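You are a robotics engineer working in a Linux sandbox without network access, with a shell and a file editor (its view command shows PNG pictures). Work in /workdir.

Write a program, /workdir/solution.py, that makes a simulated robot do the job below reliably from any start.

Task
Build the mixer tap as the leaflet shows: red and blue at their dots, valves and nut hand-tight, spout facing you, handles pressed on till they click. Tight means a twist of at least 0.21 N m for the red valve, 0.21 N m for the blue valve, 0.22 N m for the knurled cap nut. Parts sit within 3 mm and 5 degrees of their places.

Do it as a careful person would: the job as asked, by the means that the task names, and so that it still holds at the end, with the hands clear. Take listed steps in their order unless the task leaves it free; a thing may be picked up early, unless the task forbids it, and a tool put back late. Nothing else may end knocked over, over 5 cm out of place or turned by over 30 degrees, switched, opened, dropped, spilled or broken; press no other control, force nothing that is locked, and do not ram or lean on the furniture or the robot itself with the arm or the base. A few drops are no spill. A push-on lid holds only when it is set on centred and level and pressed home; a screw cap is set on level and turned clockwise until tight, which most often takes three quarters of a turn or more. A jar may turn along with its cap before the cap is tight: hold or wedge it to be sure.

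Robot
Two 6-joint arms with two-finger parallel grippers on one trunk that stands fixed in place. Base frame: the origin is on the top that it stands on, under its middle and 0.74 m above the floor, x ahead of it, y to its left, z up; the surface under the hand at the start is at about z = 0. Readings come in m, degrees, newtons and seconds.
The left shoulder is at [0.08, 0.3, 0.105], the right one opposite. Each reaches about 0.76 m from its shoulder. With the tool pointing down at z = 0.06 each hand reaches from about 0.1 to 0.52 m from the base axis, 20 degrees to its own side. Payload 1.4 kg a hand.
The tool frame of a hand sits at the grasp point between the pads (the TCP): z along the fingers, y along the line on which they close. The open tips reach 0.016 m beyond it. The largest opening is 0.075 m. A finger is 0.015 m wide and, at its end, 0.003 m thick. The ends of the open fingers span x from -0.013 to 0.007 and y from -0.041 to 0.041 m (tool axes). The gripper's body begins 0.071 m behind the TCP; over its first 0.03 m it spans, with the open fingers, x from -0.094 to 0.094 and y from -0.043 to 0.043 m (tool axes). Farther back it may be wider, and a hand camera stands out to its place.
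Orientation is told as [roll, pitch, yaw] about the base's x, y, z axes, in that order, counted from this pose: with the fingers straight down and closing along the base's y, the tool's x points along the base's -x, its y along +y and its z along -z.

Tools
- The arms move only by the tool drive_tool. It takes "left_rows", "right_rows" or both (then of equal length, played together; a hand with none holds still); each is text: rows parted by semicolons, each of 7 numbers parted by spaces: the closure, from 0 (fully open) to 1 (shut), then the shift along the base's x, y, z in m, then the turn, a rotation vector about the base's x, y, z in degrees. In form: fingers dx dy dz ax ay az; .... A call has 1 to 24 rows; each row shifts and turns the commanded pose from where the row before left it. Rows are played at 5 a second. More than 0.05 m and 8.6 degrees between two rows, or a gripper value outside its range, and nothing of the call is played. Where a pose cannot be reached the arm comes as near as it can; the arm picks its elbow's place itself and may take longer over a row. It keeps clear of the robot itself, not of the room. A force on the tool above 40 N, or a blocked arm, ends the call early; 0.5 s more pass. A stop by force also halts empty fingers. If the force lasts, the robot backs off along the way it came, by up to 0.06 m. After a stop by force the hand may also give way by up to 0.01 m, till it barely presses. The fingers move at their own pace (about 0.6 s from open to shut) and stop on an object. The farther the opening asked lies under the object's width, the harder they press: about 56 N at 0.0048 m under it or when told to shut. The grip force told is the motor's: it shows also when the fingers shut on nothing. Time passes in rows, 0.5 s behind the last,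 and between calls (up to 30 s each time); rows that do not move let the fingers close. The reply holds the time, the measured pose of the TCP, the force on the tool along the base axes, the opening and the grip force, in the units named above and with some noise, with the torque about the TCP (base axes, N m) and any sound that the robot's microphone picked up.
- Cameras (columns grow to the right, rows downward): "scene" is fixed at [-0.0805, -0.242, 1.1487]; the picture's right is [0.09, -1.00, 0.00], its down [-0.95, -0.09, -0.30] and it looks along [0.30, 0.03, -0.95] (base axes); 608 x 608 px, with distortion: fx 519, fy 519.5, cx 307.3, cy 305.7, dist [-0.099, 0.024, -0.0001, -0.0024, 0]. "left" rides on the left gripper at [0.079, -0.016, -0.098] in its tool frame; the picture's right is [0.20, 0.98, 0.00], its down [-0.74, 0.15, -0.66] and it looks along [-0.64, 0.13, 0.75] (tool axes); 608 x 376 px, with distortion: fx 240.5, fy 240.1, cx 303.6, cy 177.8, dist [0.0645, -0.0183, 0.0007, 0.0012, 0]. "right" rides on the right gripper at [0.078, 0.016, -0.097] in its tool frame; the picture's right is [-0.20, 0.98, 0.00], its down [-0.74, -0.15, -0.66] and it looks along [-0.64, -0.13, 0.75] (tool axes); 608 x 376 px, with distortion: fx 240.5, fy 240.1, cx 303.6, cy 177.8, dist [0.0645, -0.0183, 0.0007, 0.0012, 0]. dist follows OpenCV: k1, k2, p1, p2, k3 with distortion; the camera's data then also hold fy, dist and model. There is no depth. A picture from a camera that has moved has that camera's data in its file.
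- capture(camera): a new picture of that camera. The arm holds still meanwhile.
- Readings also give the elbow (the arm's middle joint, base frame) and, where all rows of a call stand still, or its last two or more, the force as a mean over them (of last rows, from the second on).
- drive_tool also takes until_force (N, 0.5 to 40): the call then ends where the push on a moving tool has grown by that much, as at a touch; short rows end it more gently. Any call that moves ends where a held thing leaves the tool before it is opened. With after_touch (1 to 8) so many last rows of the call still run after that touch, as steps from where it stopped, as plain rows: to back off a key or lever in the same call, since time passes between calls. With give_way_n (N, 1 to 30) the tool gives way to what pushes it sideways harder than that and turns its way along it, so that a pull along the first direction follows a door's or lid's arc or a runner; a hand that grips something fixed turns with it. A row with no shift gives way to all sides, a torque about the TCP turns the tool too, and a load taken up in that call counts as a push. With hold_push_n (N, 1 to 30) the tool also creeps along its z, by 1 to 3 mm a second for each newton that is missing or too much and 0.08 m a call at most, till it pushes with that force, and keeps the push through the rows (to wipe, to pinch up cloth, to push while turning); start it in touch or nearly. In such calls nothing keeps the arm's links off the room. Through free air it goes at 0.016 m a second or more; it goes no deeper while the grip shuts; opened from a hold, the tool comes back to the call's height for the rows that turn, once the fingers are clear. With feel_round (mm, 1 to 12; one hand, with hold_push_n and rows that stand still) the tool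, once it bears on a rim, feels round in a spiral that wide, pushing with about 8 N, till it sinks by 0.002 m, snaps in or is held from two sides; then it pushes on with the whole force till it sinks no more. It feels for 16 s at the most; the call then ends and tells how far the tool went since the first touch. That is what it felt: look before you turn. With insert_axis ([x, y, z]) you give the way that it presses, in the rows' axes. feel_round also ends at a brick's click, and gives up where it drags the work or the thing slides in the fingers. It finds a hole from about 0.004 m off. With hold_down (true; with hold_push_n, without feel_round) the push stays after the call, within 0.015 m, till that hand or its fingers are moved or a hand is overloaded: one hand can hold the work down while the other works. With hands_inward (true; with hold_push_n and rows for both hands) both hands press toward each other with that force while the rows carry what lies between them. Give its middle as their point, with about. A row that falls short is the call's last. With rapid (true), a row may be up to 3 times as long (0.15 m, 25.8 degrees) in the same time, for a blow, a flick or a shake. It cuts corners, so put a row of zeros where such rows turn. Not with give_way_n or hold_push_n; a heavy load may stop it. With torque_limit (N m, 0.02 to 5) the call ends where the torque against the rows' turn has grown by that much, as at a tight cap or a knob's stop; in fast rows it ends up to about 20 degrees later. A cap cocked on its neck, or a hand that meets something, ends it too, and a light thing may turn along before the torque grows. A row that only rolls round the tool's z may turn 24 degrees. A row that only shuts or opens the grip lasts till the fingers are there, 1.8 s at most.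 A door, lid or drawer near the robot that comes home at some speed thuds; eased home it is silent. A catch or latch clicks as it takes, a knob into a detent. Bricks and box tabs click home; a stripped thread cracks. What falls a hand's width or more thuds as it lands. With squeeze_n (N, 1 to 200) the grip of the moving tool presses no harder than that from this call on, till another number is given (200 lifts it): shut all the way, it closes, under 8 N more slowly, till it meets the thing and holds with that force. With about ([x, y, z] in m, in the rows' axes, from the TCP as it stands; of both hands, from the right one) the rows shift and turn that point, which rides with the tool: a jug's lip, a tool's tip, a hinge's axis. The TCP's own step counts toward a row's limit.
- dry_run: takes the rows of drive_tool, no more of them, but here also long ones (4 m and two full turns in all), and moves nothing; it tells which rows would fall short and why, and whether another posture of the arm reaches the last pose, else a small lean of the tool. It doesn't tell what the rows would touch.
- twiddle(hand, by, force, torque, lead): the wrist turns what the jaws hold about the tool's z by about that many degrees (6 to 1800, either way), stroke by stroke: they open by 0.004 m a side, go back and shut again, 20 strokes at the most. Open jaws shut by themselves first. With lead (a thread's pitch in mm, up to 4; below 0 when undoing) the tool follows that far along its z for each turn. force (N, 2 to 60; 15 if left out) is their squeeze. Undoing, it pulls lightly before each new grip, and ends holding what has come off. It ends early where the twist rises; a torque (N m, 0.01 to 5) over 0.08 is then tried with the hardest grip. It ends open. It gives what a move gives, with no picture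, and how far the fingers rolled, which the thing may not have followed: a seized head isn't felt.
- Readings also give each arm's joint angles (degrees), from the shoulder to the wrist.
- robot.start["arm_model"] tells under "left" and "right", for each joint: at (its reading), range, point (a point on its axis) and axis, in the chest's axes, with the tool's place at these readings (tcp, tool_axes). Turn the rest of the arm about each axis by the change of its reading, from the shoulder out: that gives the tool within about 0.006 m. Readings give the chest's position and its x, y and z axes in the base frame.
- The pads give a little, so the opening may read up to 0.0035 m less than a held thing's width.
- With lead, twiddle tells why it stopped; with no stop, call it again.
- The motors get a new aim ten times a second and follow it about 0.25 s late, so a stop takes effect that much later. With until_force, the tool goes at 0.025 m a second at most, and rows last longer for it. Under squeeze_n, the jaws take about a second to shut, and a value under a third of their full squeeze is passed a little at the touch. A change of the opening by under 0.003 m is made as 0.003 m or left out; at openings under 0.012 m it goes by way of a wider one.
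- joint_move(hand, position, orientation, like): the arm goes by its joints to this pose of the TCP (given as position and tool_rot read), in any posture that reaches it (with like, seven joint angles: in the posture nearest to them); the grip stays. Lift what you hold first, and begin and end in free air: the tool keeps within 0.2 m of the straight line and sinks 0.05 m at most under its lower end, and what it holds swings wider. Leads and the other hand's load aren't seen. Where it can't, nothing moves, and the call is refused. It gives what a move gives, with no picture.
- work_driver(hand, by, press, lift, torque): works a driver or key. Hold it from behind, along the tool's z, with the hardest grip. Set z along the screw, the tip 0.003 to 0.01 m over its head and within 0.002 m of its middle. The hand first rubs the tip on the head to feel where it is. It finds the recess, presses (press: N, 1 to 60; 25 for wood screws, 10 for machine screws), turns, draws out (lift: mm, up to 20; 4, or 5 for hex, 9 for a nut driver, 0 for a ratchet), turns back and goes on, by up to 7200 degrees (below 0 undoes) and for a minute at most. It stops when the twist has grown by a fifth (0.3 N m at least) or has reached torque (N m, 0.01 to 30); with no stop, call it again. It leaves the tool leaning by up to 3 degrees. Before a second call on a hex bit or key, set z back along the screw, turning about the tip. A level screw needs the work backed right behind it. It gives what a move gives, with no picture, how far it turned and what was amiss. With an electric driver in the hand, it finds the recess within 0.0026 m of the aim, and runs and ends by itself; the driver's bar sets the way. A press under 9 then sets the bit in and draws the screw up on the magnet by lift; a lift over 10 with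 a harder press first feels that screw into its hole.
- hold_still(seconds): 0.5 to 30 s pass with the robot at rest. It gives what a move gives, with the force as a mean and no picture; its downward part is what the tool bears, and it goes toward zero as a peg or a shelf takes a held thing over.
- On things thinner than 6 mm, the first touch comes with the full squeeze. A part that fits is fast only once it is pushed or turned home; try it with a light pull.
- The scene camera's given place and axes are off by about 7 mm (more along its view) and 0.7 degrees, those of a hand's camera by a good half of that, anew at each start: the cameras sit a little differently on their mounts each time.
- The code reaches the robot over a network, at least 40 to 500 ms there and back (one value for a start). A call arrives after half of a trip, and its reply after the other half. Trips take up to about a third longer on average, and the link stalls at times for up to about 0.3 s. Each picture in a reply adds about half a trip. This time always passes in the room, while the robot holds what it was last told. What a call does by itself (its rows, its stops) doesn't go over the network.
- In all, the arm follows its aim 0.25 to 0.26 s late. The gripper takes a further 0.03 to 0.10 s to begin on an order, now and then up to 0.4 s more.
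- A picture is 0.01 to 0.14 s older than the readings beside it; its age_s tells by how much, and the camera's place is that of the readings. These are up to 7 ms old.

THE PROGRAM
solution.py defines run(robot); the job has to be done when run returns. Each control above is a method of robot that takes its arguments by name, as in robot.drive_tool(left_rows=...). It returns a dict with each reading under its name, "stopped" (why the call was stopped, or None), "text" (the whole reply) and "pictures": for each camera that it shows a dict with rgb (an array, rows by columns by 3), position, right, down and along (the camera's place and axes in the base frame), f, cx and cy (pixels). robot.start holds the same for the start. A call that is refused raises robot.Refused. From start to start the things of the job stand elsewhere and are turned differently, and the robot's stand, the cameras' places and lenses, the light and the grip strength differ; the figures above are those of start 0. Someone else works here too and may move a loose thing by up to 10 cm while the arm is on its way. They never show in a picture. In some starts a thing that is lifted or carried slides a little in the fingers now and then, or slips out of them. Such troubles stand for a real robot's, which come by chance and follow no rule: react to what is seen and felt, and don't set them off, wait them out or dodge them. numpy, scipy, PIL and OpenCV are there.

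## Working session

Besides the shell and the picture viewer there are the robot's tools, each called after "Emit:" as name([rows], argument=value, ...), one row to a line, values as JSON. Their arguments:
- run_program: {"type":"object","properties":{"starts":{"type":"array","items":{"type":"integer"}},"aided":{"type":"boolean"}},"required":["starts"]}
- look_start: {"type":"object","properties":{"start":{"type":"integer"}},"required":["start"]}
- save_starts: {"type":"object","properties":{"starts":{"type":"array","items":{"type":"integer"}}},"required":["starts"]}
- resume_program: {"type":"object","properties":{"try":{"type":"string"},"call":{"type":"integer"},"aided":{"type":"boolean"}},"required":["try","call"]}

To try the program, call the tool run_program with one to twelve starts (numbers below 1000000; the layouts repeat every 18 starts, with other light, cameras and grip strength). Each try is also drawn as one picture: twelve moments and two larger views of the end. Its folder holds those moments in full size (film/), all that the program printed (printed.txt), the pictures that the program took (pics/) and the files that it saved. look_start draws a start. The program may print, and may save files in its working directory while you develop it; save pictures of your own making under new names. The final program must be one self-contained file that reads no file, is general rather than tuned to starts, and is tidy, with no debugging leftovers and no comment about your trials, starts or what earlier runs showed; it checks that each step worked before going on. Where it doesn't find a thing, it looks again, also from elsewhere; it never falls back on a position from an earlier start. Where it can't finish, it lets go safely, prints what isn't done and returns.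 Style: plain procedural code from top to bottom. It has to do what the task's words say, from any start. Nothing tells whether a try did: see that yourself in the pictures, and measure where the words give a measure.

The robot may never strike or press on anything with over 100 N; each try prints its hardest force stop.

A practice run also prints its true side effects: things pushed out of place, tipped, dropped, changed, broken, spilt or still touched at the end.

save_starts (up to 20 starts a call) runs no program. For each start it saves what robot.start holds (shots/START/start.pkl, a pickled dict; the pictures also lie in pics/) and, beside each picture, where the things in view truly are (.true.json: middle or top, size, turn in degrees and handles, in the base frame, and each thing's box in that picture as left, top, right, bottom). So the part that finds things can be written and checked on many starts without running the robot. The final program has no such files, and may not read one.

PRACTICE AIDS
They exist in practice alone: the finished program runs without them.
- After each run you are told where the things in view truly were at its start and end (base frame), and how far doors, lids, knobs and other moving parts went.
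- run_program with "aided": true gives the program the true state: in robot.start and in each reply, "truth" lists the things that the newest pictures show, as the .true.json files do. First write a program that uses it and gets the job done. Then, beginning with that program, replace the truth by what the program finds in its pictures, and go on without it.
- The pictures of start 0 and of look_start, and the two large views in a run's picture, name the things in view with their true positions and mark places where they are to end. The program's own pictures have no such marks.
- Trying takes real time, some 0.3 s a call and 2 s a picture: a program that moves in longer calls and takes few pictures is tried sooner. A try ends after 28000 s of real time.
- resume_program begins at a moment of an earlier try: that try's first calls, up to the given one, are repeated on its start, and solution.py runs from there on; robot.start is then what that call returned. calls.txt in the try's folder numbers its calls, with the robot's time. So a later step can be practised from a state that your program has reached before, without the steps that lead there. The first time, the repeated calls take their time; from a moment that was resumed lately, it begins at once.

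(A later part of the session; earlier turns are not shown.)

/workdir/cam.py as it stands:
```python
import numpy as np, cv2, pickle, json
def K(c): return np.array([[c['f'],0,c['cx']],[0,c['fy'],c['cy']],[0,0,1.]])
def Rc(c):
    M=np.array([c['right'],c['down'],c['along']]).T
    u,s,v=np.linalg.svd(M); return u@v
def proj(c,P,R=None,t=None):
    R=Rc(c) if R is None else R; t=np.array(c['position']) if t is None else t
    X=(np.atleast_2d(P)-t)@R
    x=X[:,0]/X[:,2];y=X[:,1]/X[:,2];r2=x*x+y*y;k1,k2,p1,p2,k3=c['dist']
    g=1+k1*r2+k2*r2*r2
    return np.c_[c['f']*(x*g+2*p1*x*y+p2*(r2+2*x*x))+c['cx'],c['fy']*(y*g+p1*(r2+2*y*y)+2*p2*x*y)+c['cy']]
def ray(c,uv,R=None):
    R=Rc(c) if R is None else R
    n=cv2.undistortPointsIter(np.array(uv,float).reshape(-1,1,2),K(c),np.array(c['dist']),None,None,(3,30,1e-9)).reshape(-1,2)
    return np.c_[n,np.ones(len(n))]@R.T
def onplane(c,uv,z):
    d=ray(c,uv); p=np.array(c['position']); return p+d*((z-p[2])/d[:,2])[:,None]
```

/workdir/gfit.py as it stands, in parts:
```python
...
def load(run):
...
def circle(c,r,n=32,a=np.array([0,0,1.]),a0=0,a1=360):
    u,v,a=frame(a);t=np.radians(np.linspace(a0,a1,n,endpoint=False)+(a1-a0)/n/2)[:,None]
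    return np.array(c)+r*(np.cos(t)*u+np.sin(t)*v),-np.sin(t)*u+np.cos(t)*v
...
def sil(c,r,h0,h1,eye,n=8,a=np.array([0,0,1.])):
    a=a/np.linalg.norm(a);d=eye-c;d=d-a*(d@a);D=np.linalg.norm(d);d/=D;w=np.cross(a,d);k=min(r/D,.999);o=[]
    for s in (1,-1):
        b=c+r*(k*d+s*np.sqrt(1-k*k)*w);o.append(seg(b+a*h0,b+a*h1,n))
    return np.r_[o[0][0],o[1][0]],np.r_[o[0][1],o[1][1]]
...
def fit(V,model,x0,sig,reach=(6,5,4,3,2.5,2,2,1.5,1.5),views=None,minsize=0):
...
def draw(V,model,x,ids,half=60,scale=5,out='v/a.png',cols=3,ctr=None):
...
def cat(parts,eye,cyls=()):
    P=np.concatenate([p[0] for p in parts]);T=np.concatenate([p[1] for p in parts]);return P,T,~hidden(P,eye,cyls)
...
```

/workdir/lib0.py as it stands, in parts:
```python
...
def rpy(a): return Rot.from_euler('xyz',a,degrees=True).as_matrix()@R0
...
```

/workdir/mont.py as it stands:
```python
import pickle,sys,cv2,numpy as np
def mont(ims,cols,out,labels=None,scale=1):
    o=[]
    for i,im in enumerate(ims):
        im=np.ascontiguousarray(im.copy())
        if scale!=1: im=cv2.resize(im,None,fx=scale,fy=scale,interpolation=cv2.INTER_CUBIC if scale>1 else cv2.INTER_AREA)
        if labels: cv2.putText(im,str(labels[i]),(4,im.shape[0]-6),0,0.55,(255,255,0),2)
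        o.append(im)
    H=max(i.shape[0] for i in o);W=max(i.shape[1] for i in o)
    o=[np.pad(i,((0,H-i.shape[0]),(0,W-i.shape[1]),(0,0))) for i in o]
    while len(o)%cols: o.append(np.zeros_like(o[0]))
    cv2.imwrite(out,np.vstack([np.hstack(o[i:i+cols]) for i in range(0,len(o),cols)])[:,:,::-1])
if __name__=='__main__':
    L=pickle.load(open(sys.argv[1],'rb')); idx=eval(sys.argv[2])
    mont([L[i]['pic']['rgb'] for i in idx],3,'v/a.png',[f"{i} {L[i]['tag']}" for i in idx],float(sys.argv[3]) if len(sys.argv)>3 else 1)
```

View /workdir/v/a.png

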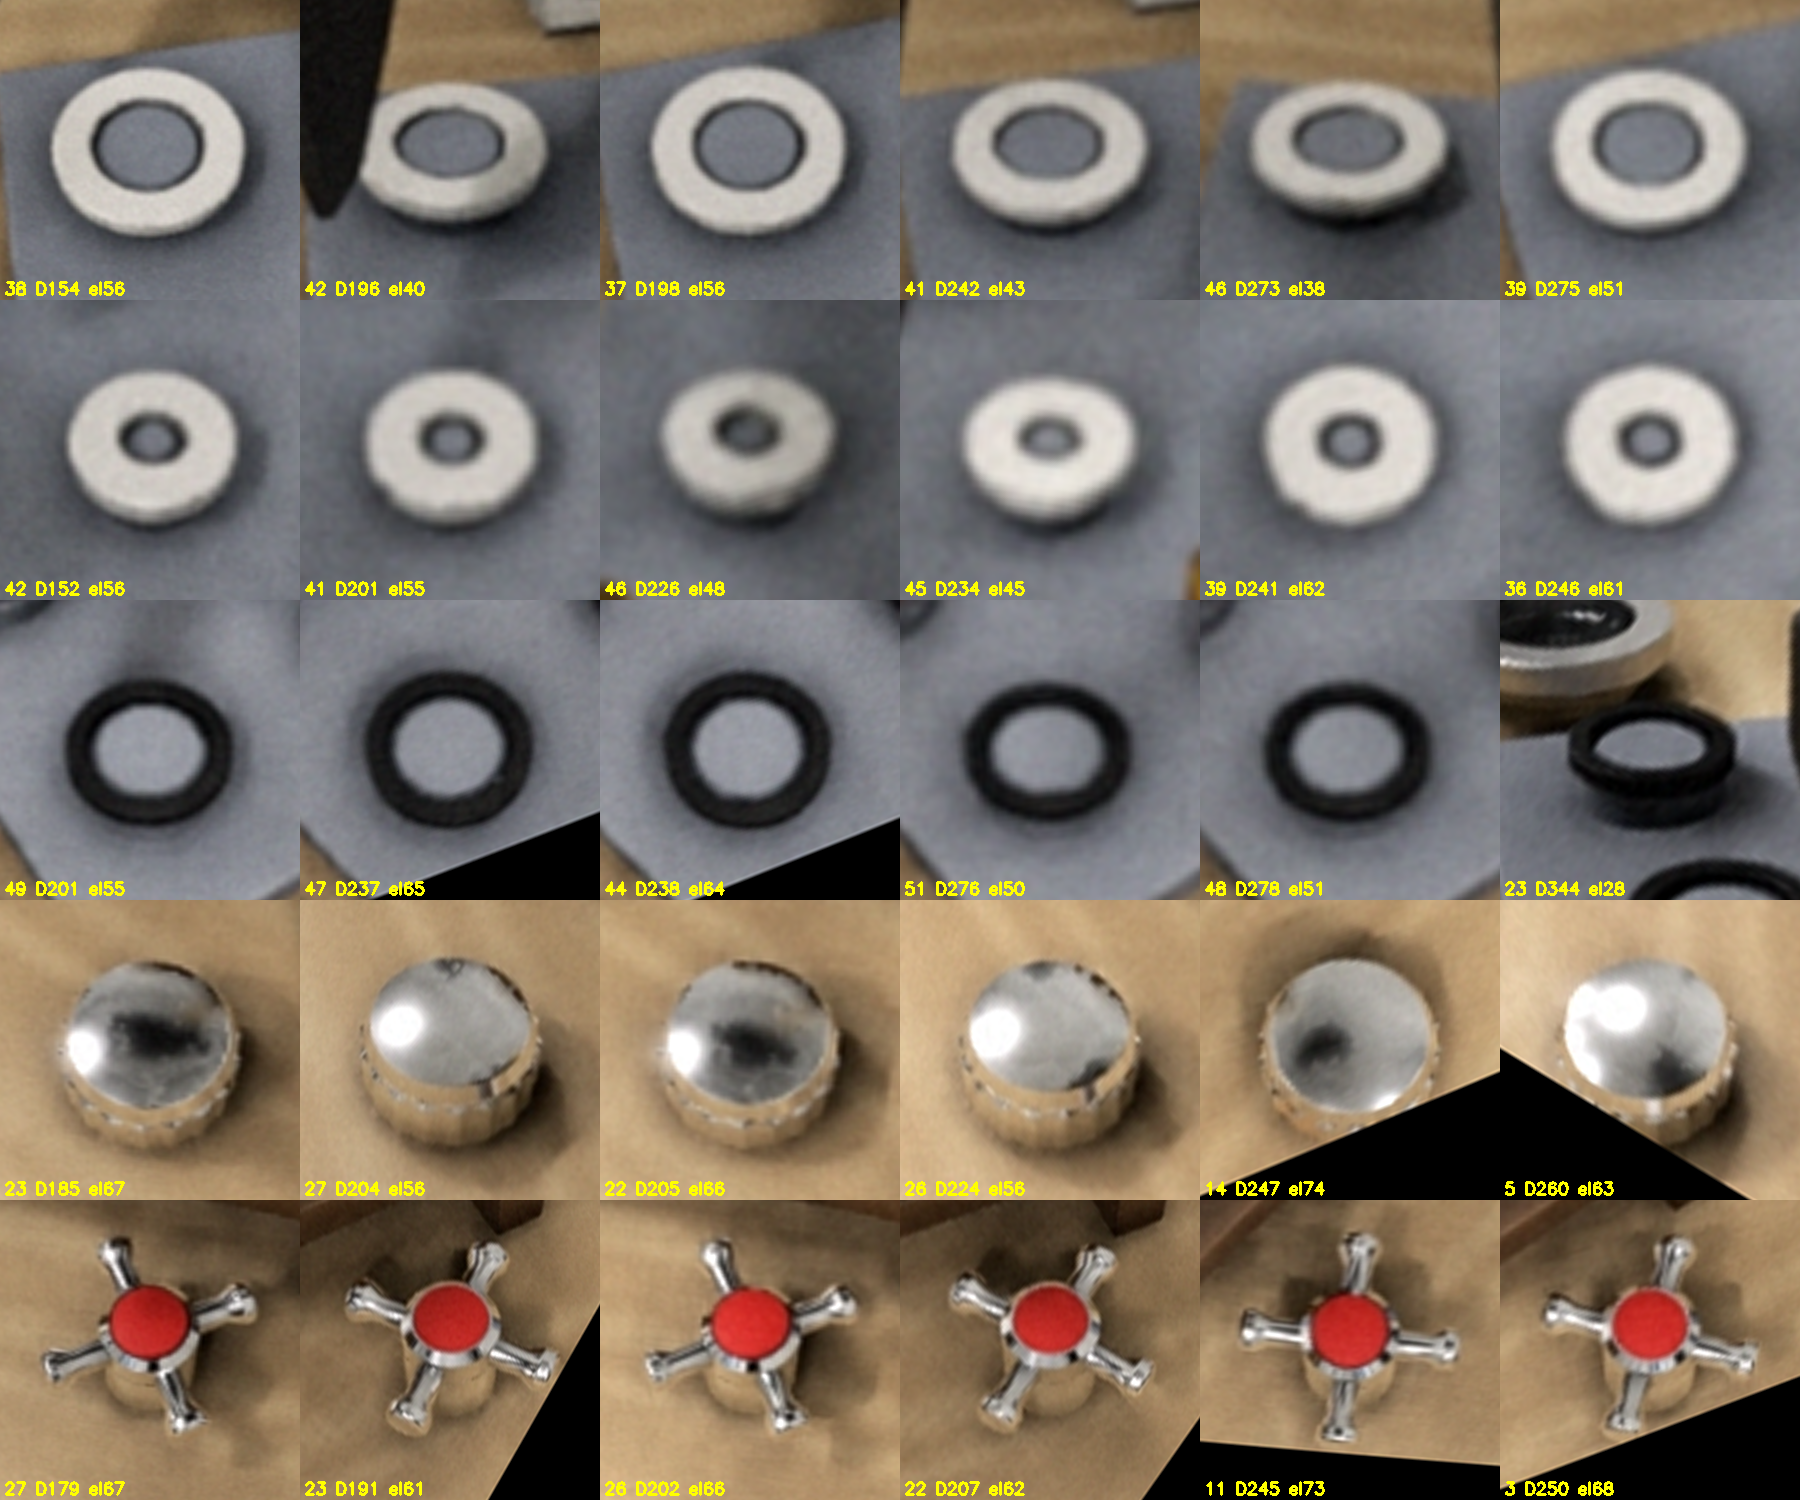

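View /workdir/v/b.png

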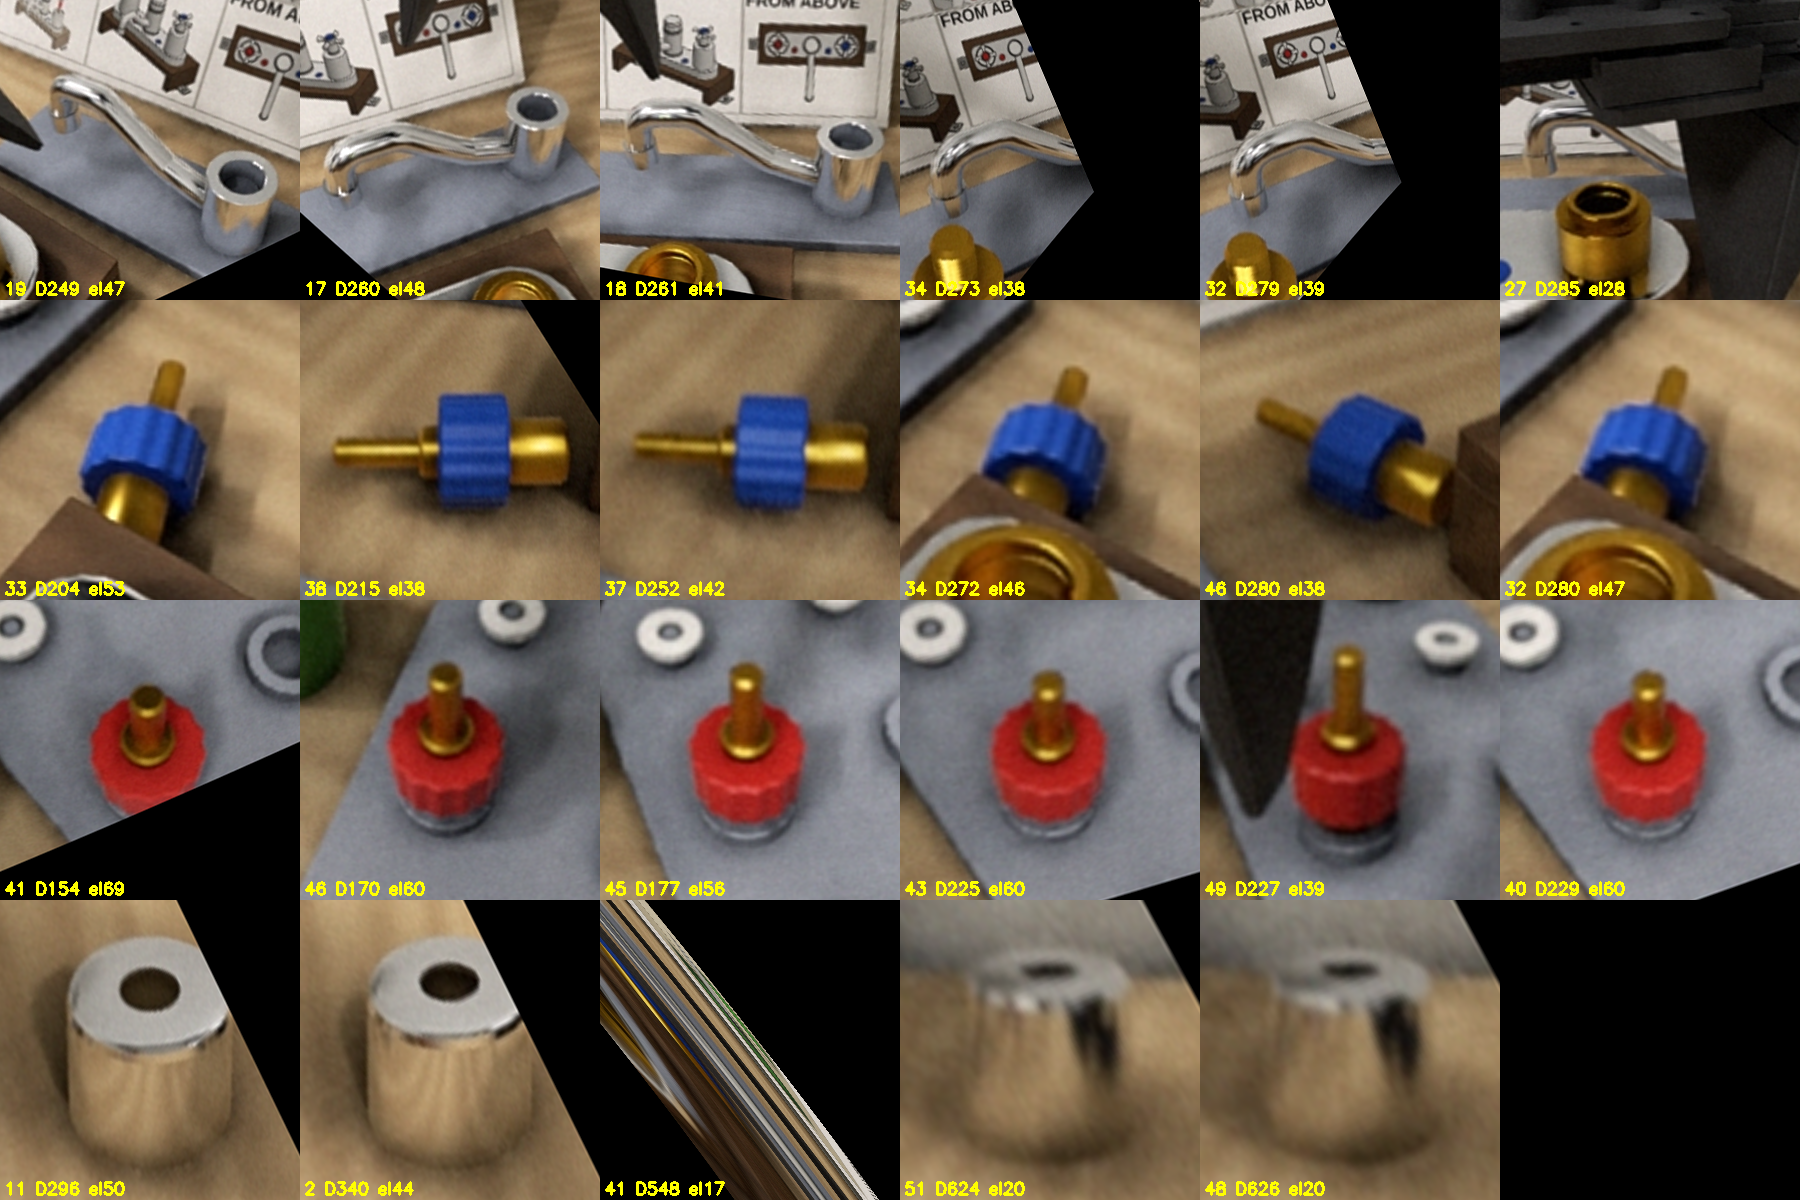

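```bash
cd /workdir && cat > g9.py <<'E'
from gfit import *
import glob
S={}
for f in glob.glob('shots/*/pics/*.true.json'):
    d=json.load(open(f))
    for t in (d if isinstance(d,list) else d['things']): S.setdefault(t['name'],set()).add(tuple(t.get('size',())))
print({k:v for k,v in S.items() if len(v)>1})
print(list(S))
L,V=load('runs/005_start4')
for nm,c,ro,ri in (('large',[.46,.117,.022],.019,.012),('large',[.459,.053,.022],.019,.012),('small',[.395,.119,.022],.011,.0045),('small',[.394,.055,.022],.011,.0045),('washer',[.26,.122,.023],.017,.0115)):
    def m2(x,eye): return cat([circle(x[:3],x[3]),circle(x[:3],x[4]),circle(x[:3]-Z*.004,x[3])],eye,[(x[:3],Z,x[3],-.004,0)])
    x2,sd,e,n=fit(V,m2,np.r_[c,ro,ri],[.002]*3+[.001]*2,reach=(3,3,2,2,1.5,1.5),views=range(36,52));print(nm,x2*1e3,e,n)
    c=V[38 if nm=='large' else 42 if nm=='small' else 49];r=np.arange(0,.022,.0005);t=np.linspace(0,6.28,60)
    u=proj(c,(x2[:3]+r[:,None,None]*np.c_[np.cos(t),np.sin(t),0*t]).reshape(-1,3)).reshape(len(r),60,2).astype('float32')
    print(cv2.remap(c['rgb'],u[...,0],u[...,1],cv2.INTER_CUBIC).mean((1,2)).round().astype(int))
def m(x,eye):
    o=np.r_[x[:2],0];return cat([circle(o+Z*x[2],x[3]),sil(o,x[4],.002,.016,eye,4),circle(o,x[4])],eye,[(o,Z,x[4]-.001,0,.018)])
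x,sd,e,n=fit(V,m,[.255,-.135,.02,.0155,.0178],[.002]*5,reach=(3,3,2,2,1.5,1.5));print('nut',x*1e3,e,n)
draw(V,m,x,[23,27,22,26,14,5],half=30,scale=5,cols=6,out='v/1.png')
def m(x,eye):
    o=np.r_[x[:2],0];P=[circle(o+Z*x[2],x[3]),circle(o+Z*x[4],x[5]),circle(o,x[6])];cy=[(o,Z,x[5],0,x[4])]
    for k in range(4):
        a=np.array([np.cos(x[7]+k*np.pi/2),np.sin(x[7]+k*np.pi/2),0]);b=o+Z*x[8]+a*x[9];v=eye-b
        P+=[sil(o+Z*x[8],x[10],.013,.018,eye,3,a),circle(b,x[11],10,v)];cy+=[(o+Z*x[8],a,x[10],0,x[9])]
    return cat(P,eye,cy)
x,sd,e,n=fit(V,m,[.273,-.222,.028,.009,.025,.0115,.011,np.radians(36),.02,.0215,.003,.004],[.002]*7+[.1]+[.002]*4,reach=(3,3,2,2,1.5,1.5));print('handle',x*1e3,e,n)
draw(V,m,x,[27,23,26,22,11,3],half=37,scale=4,cols=6,out='v/2.png')
def m(x,eye):
    a=Rot.from_rotvec([0,0,x[3]]).apply([np.cos(x[4]),0,np.sin(x[4])]);o=x[:3]
    return cat([circle(o,x[5],16,a),sil(o,x[5],0,x[6],eye,5,a),circle(o+a*x[6],x[7],24,a),circle(o+a*x[8],x[7],24,a),sil(o,x[7],x[6],x[8],eye,5,a),sil(o,x[9],x[8],x[10],eye,2,a),circle(o+a*x[10],x[9],12,a),sil(o,x[11],x[10],.062,eye,8,a),circle(o+a*.062,x[11],8,a)],eye,[(o,a,x[5],0,x[6]),(o,a,x[7],x[6],x[8]),(o,a,x[9],x[8],x[10]),(o,a,x[11],x[10],.062)])
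yaw=np.radians(20);x,sd,e,n=fit(V,m,[.431-.031*np.cos(yaw),-.025-.031*np.sin(yaw),.0155,yaw,0,.0088,.016,.015,.034,.0065,.039,.0037],[.002]*3+[.1,.05]+[.001]*7,reach=(5,4,3,3,2,2,1.5,1.5));print('valve',x*1e3,e,n)
draw(V,m,x,[33,38,37,34,46,32],half=37,scale=4,cols=6,out='v/3.png')
def m(x,eye):
    o=np.r_[x[:2],0];return cat([circle(o+Z*x[2],x[3]),circle(o+Z*x[2],x[4]),sil(o,x[5],.012,.05,eye,8)],eye)
x,sd,e,n=fit(V,m,[.460,-.2985,.056,.017,.012,.018],[.002]*6,reach=(5,4,3,3,2,2,1.5,1.5));print('sleeve',x*1e3,e,n)
draw(V,m,x,[17,18,19,23,21,10],half=37,scale=4,cols=6,out='v/4.png')
o=np.r_[x[:2],0];ims=[]
for i in (17,18,19,27):
    zz,aa=np.meshgrid(np.arange(100,0,-.4),np.arange(-30,150,.4),indexing='ij');yw=np.radians(92)
    u=proj(V[i],o+np.c_[aa.ravel()*np.cos(yw),aa.ravel()*np.sin(yw),zz.ravel()]/1e3).reshape(*zz.shape,2).astype('float32');im=cv2.remap(V[i]['rgb'],u[...,0],u[...,1],cv2.INTER_CUBIC)
    for r in range(0,250,25):
        for c in range(0,450,25): cv2.circle(im,(c,r),1,(255,0,0) if c==75 else (0,255,0),-1)
    ims.append(im)
mont(ims,4,'v/5.png')
mont([cv2.imread(f'v/{k}.png')[:,:,::-1] for k in range(1,6)],1,'v/a.png')
E
python g9.py
```

```text
{}
['black sealing washer', 'valve shroud', 'small white ring', 'large white ring', 'swivel spout', 'red valve', 'red-capped handle', 'blue valve', 'blue-capped handle', 'knurled cap nut', 'clear juice cup', 'crank', 'juicer stand', 'white thrust washer', 'green pusher', 'green pulp cup', 'blue draining board', 'grey spout rest', 'orange sealing ring']
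large [460.08 117.22  22.35  19.15  11.17] 0.25 940
[128 129 130 129 128 127 126 126 127 128 127 126 126 125 125 125 123 118 104  85  69  70 100 148 186 202 205 205 205 205 205 205 205 205 205 206 202 187 155 119  95  83  79  79]
large [458.8   53.19  22.03  19.13  11.14] 0.25 1103
[104 103 102 103 103 102  98  92  88  86  84  82  81  80  80  81  81  79  75  69  64  69  91 125 154 171 177 178 178 179 180 181 182 183 184 185 183 172 150 127 111 102  96  90]
small [395.33 118.78  22.13  11.18   4.18] 0.25 1047
[122 122 121 116 106  87  68  66  91 135 175 196 202 202 201 201 201 201 201 203 201 186 155 122 100  90  84  84  88  92  96  99 103 106 108 110 112 113 115 115 115 115 116 116]
small [393.96  54.85  21.9   11.11   4.21] 0.25 1124
[104 101  93  84  75  64  54  52  63  82 101 112 118 119 122 130 139 147 155 160 161 155 139 120 106  99  94  90  86  86  88  91  93  96  99 102 104 105 106 107 107 108 108 108]
washer [260.78 121.79  20.91  16.9   11.25] 0.25 448
[157 157 157 158 159 160 159 159 159 159 159 158 157 156 156 155 156 155 153 146 130 106  78  52  33  22  20  23  25  26  25  25  26  32  42  57  73  87  95 101 104 107 110 114]
nut [ 254.89 -134.87   19.34   15.52   17.45] 0.5 1115
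handle [ 273.21 -222.31   27.86    8.36   24.94   10.67   10.9   618.94   20.3    21.86    2.14    3.75] 0.5 2599
valve [402.16 -35.9   14.66 356.02  19.39   8.37  16.1   14.62  33.69   7.    37.74   3.5 ] 0.25 2602
sleeve [ 459.25 -298.99   57.39   18.1    11.19   17.79] 0.25 1837
```

View /workdir/v/a.png

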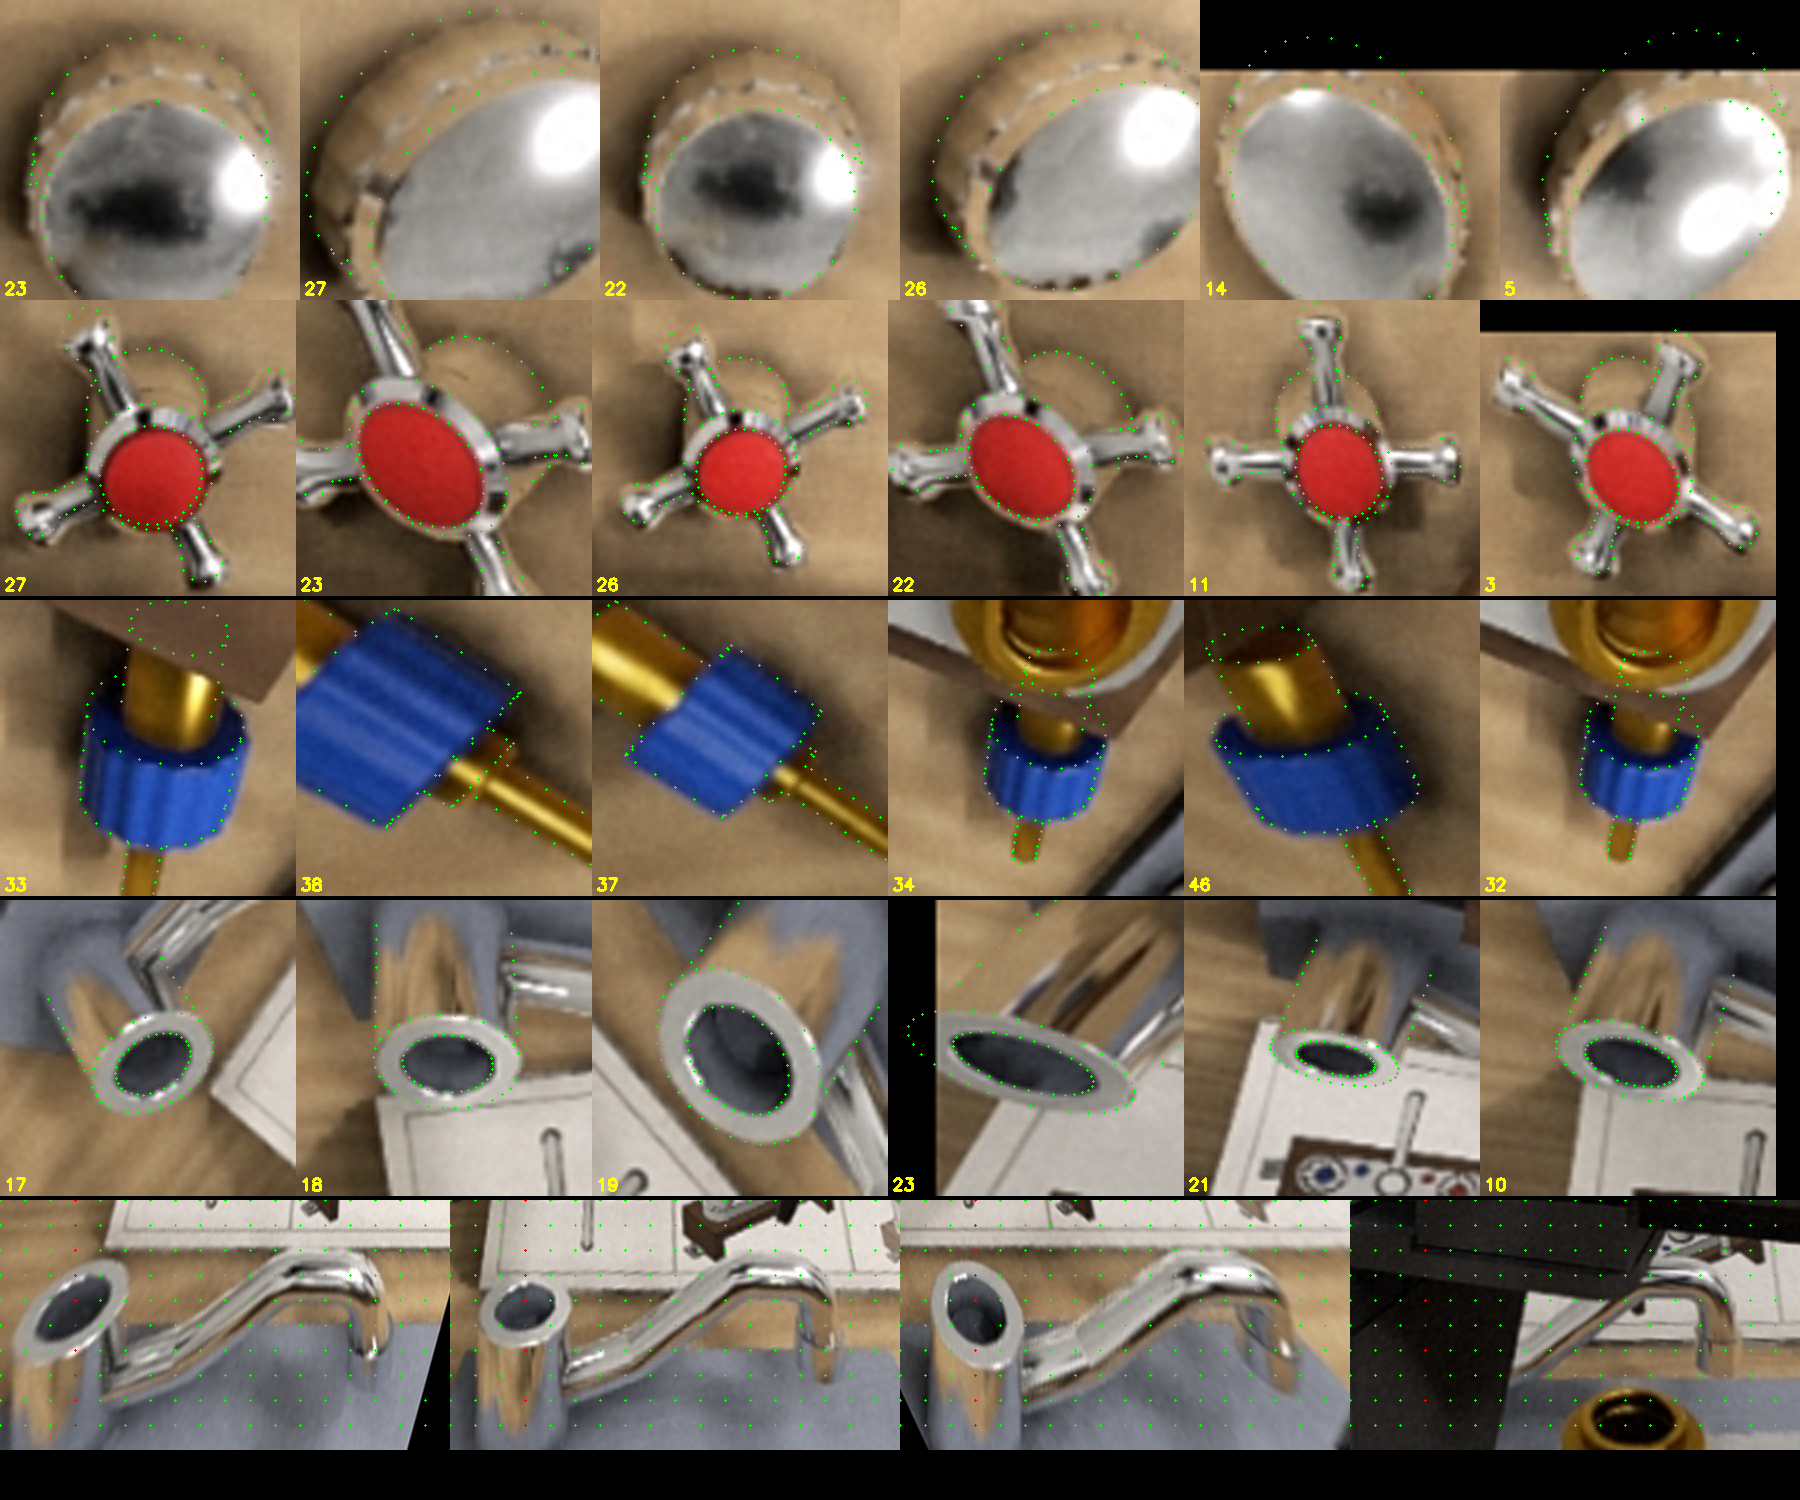

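```bash
cd /workdir
cat > t.py <<'E'
from cam import *
from mont import mont
L=pickle.load(open('runs/005_start4/log.pkl','rb'))
ims=[(np.sqrt(L[i]['pic']['rgb'][100:376,80:560]/255.)*255).astype('uint8') for i in (52,53,56,57)]
print([(L[i]['cam'],L[i]['read'][L[i]['cam']+'_opening']) for i in range(52,62)])
mont(ims,2,'v/a.png',None,2)
E
python t.py
```

```text
[('left', 0.0751), ('right', 0.0751), ('left', 0.0559), ('right', 0.0559), ('left', 0.0381), ('right', 0.0381), ('left', 0.0189), ('right', 0.0189), ('left', 0.0), ('right', 0.0)]
```

View /workdir/v/a.png

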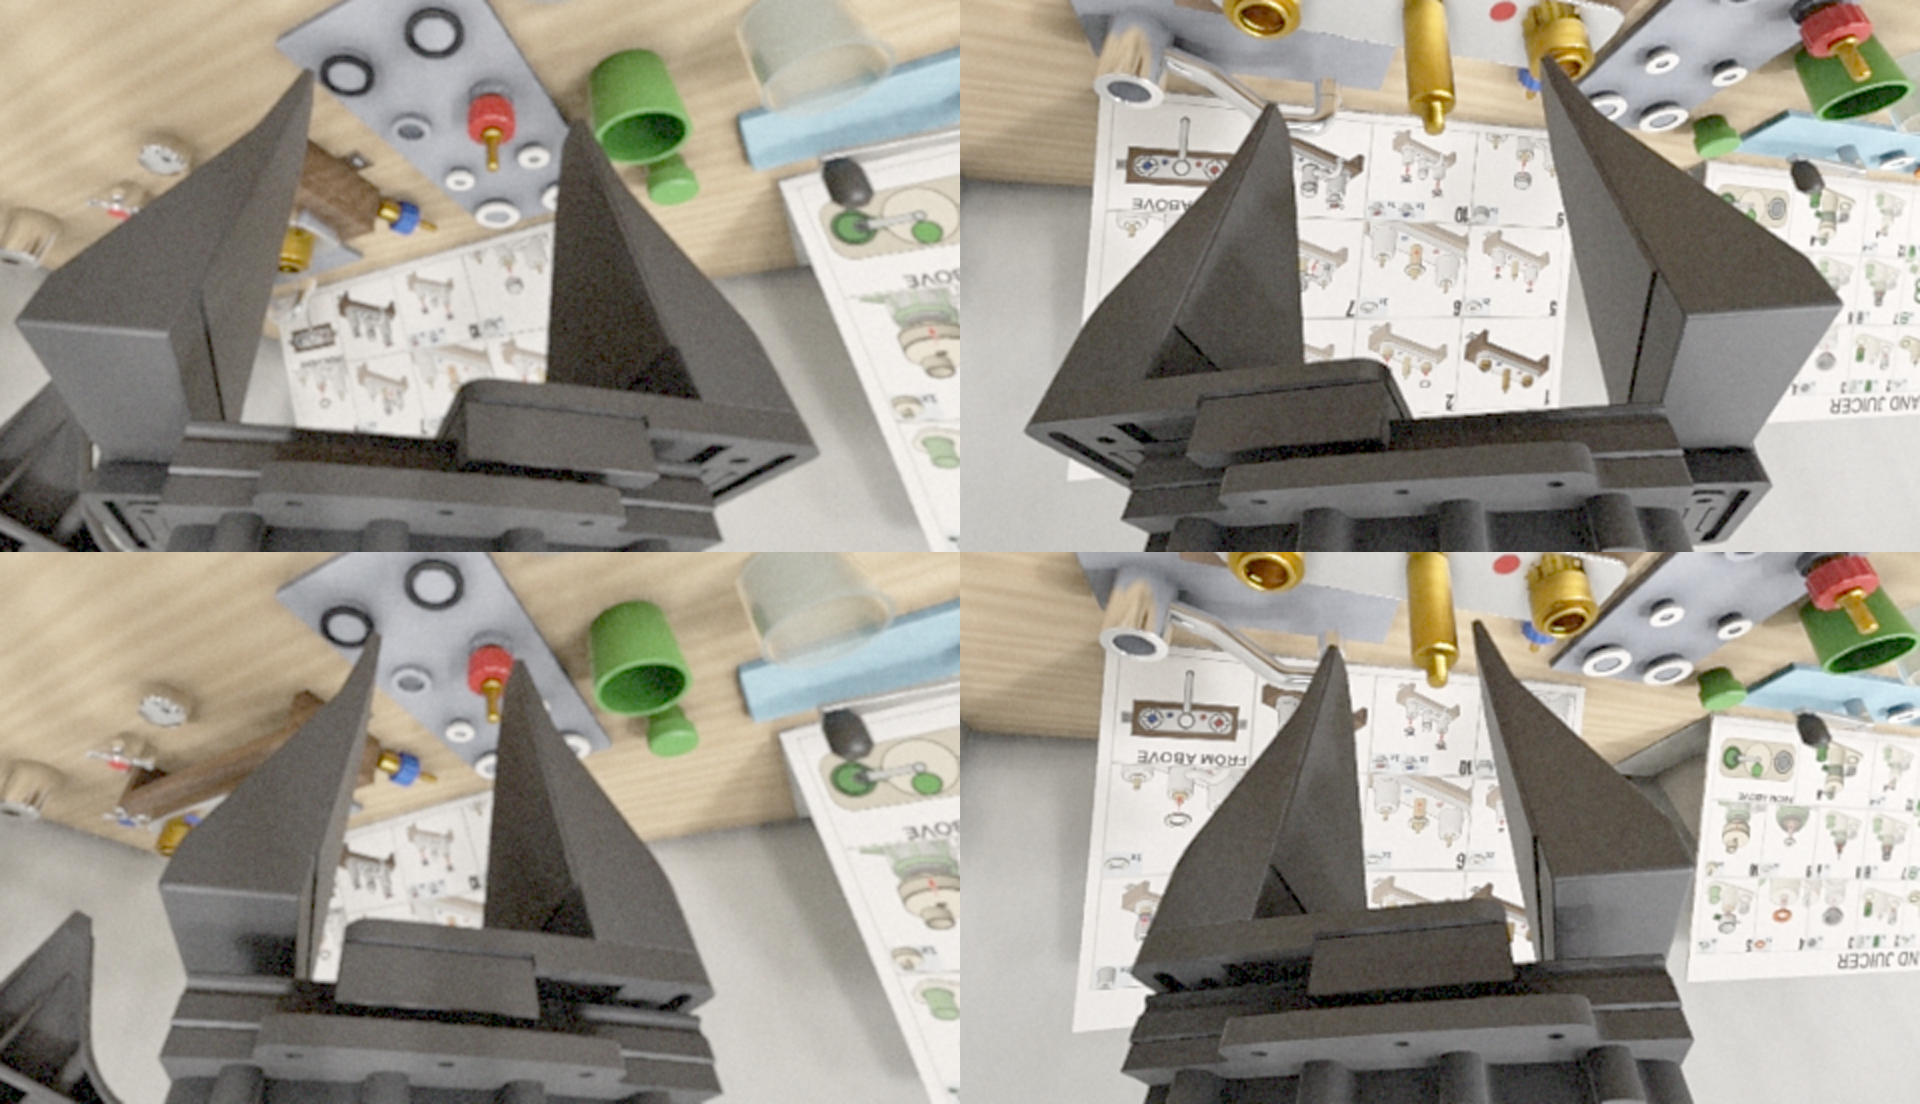

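Emit:
save_starts(starts=[18,19,20,21,22,23,24,25,26,27,28,29,30,31,32,33,34,35])

```text
shots/18: start.pkl, pics/000_scene.true.json, pics/000_right.true.json, pics/000_left.true.json
shots/19: start.pkl, pics/000_scene.true.json, pics/000_right.true.json, pics/000_left.true.json
shots/20: start.pkl, pics/000_scene.true.json, pics/000_right.true.json, pics/000_left.true.json
shots/21: start.pkl, pics/000_scene.true.json, pics/000_right.true.json, pics/000_left.true.json
shots/22: start.pkl, pics/000_scene.true.json, pics/000_right.true.json, pics/000_left.true.json
shots/23: start.pkl, pics/000_scene.true.json, pics/000_right.true.json, pics/000_left.true.json
shots/24: start.pkl, pics/000_scene.true.json, pics/000_right.true.json, pics/000_left.true.json
shots/25: start.pkl, pics/000_scene.true.json, pics/000_right.true.json, pics/000_left.true.json
shots/26: start.pkl, pics/000_scene.true.json, pics/000_right.true.json, pics/000_left.true.json
shots/27: start.pkl, pics/000_scene.true.json, pics/000_right.true.json, pics/000_left.true.json
shots/28: start.pkl, pics/000_scene.true.json, pics/000_right.true.json, pics/000_left.true.json
shots/29: start.pkl, pics/000_scene.true.json, pics/000_right.true.json, pics/000_left.true.json
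shots/30: start.pkl, pics/000_scene.true.json, pics/000_right.true.json, pics/000_left.true.json
shots/31: start.pkl, pics/000_scene.true.json, pics/000_right.true.json, pics/000_left.true.json
shots/32: start.pkl, pics/000_scene.true.json, pics/000_right.true.json, pics/000_left.true.json
shots/33: start.pkl, pics/000_scene.true.json, pics/000_right.true.json, pics/000_left.true.json
shots/34: start.pkl, pics/000_scene.true.json, pics/000_right.true.json, pics/000_left.true.json
shots/35: start.pkl, pics/000_scene.true.json, pics/000_right.true.json, pics/000_left.true.json
```

```bash
cd /workdir && cat > t.py <<'E'
from cam import *
from lib0 import rpy,Rot
np.set_printoptions(precision=3,suppress=True,linewidth=200)
L=pickle.load(open('runs/005_start4/log.pkl','rb'))
for i in range(53,62,2):
    c=L[i]['pic'];r=L[i]['read'];print(c['position'],c['right'],c['along'],r['right_position'],r['right_tool_rot'],r['right_joint angles'],c['age_s'])
def T(p,R): M=np.eye(4);M[:3,:3]=R;M[:3,3]=np.array(p)*1e3;return M
for s in range(0,36,4):
    st=pickle.load(open(f'shots/{s}/start.pkl','rb'));c=st['pictures']['right']
    M=np.linalg.inv(T(st['right_position'],rpy(st['right_tool_rot'])))@T(c['position'],Rc(c))
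    print(s,M[:3,3],Rot.from_matrix(M[:3,:3]).as_rotvec(degrees=True),c['f'],c['fy'],c['cx'],c['cy'],c['dist'])
for side in('right','left'):
    Ms=[np.linalg.inv(T(l['read'][side+'_position'],rpy(l['read'][side+'_tool_rot'])))@T(l['pic']['position'],Rc(l['pic'])) for l in L if l['cam']==side]
    A=np.array([np.r_[M[:3,3],Rot.from_matrix(M[:3,:3]).as_rotvec(degrees=True)] for M in Ms]);print(A.mean(0),A.std(0))
print(open('runs/005_start4/pics/003_right.json').read() if 0 else '');import os;print(sorted(os.listdir('runs/005_start4/pics'))[:12])
print(st.keys(), st['text'][:1500])
E
python t.py; head -20 runs/005_start4/calls.txt
```

```text
[ 0.18  -0.221  0.238] [-0.267  0.961  0.075] [ 0.834  0.269 -0.481] [0.284, -0.1863, 0.1727] [0.3, -20.5, 26.5] [26.8, -12.9, 0.0, 105.0, 67.4, 89.9, 0.3] 0.047
[ 0.179 -0.22   0.238] [-0.263  0.962  0.071] [ 0.835  0.264 -0.484] [0.2835, -0.1865, 0.1724] [0.0, -20.3, 26.3] [27.0, -12.8, 0.0, 105.0, 67.5, 90.2, 0.6] 0.042
[ 0.179 -0.22   0.238] [-0.263  0.962  0.071] [ 0.835  0.263 -0.484] [0.2835, -0.1866, 0.1725] [0.0, -20.3, 26.3] [26.9, -12.8, 0.0, 105.0, 67.5, 90.2, 0.6] 0.037
[ 0.179 -0.22   0.238] [-0.262  0.962  0.071] [ 0.835  0.263 -0.484] [0.2835, -0.1867, 0.1725] [0.0, -20.3, 26.3] [26.9, -12.8, 0.0, 105.0, 67.5, 90.2, 0.6] 0.022
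[ 0.179 -0.22   0.238] [-0.262  0.962  0.071] [ 0.835  0.263 -0.484] [0.2836, -0.1867, 0.1725] [0.0, -20.3, 26.3] [26.9, -12.8, 0.0, 105.0, 67.5, 90.2, 0.6] 0.05
0 [ 77.173  15.443 -98.113] [-29.514 -36.184  96.838] 240.5 240.1 303.6 177.8 [ 0.065 -0.018  0.001  0.001  0.   ]
4 [ 78.992  15.913 -98.517] [-29.537 -36.284  96.891] 240.5 240.1 303.6 177.8 [ 0.065 -0.018  0.001  0.001  0.   ]
8 [ 79.292  16.112 -98.646] [-29.471 -36.283  96.674] 240.5 240.1 303.6 177.8 [ 0.065 -0.018  0.001  0.001  0.   ]
12 [ 78.092  17.086 -98.639] [-29.512 -36.307  96.748] 240.5 240.1 303.6 177.8 [ 0.065 -0.018  0.001  0.001  0.   ]
16 [ 78.799  15.514 -98.725] [-29.543 -36.131  96.819] 240.5 240.1 303.6 177.8 [ 0.065 -0.018  0.001  0.001  0.   ]
20 [ 79.517  16.044 -98.662] [-29.399 -36.258  96.938] 240.5 240.1 303.6 177.8 [ 0.065 -0.018  0.001  0.001  0.   ]
24 [ 79.524  16.907 -98.523] [-29.627 -36.315  96.86 ] 240.5 240.1 303.6 177.8 [ 0.065 -0.018  0.001  0.001  0.   ]
28 [ 78.576  15.418 -98.808] [-29.56  -36.261  96.762] 240.5 240.1 303.6 177.8 [ 0.065 -0.018  0.001  0.001  0.   ]
32 [ 79.207  16.719 -99.01 ] [-29.41  -36.205  96.818] 240.5 240.1 303.6 177.8 [ 0.065 -0.018  0.001  0.001  0.   ]
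[ 78.813  16.031 -98.584 -29.493 -36.289  96.847] [0.268 0.262 0.188 0.038 0.04  0.026]
[ 78.05  -15.991 -98.876 -34.346 -28.005  74.744] [0.138 0.173 0.174 0.038 0.026 0.03 ]

['000_left.json', '000_left.png', '000_right.json', '000_right.png', '000_scene.json', '000_scene.png', '004_right.json', '004_right.png', '008_right.json', '008_right.png', '011_right.json', '011_right.png']
dict_keys(['stopped', 'text', 't', 'left_position', 'left_tool_rot', 'left_force', 'left_moment', 'left_opening', 'left_gripper_force', 'left_joint angles', 'left_elbow', 'right_position', 'right_tool_rot', 'right_force', 'right_moment', 'right_opening', 'right_gripper_force', 'right_joint angles', 'right_elbow', 'chest position', 'chest axes', 'pictures', 'arm_model']) t: 0.0
left_position: [0.3976, 0.2965, 0.1113]
left_tool_rot: [-0.3, 1.2, -0.1]
left_force: [-0.4, 0.3, 1.3]
left_moment: [0.01, 0.02, -0.03]
left_opening: 0.075
left_gripper_force: 0.1
left_joint angles: [0.4, 25.7, 0.0, 76.2, 79.3, 89.7, 0.3]
left_elbow: [0.1952, 0.2992, 0.343]
right_position: [0.3969, -0.2967, 0.1192]
right_tool_rot: [0.3, 2.0, 0.0]
right_force: [0.2, -0.2, -0.4]
right_moment: [-0.04, 0.03, 0.03]
right_opening: 0.075
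right_gripper_force: 0.1
right_joint angles: [0.4, 26.5, 0.0, 73.5, 82.0, 89.7, 0.4]
right_elbow: [0.1982, -0.299, 0.3409]
chest position: [-0.0001, 0.0, 0.1049]
chest axes: [[1.0, 0.0, 0.0], [0.0, 1.0, 0.0], [0.0, 0.0, 1.0]]
1 1.2 s drive_tool
2 3.1 s drive_tool
3 4.2 s hold_still
4 4.3 s capture
5 9.3 s drive_tool
6 10.4 s hold_still
7 10.4 s capture
8 12.6 s drive_tool
9 13.7 s hold_still
10 13.8 s capture
11 15.8 s drive_tool
12 16.9 s hold_still
13 16.9 s capture
14 18.9 s drive_tool
15 20.0 s hold_still
16 20.1 s capture
17 22.1 s drive_tool
18 23.1 s hold_still
19 23.2 s capture
20 25.2 s drive_tool
```

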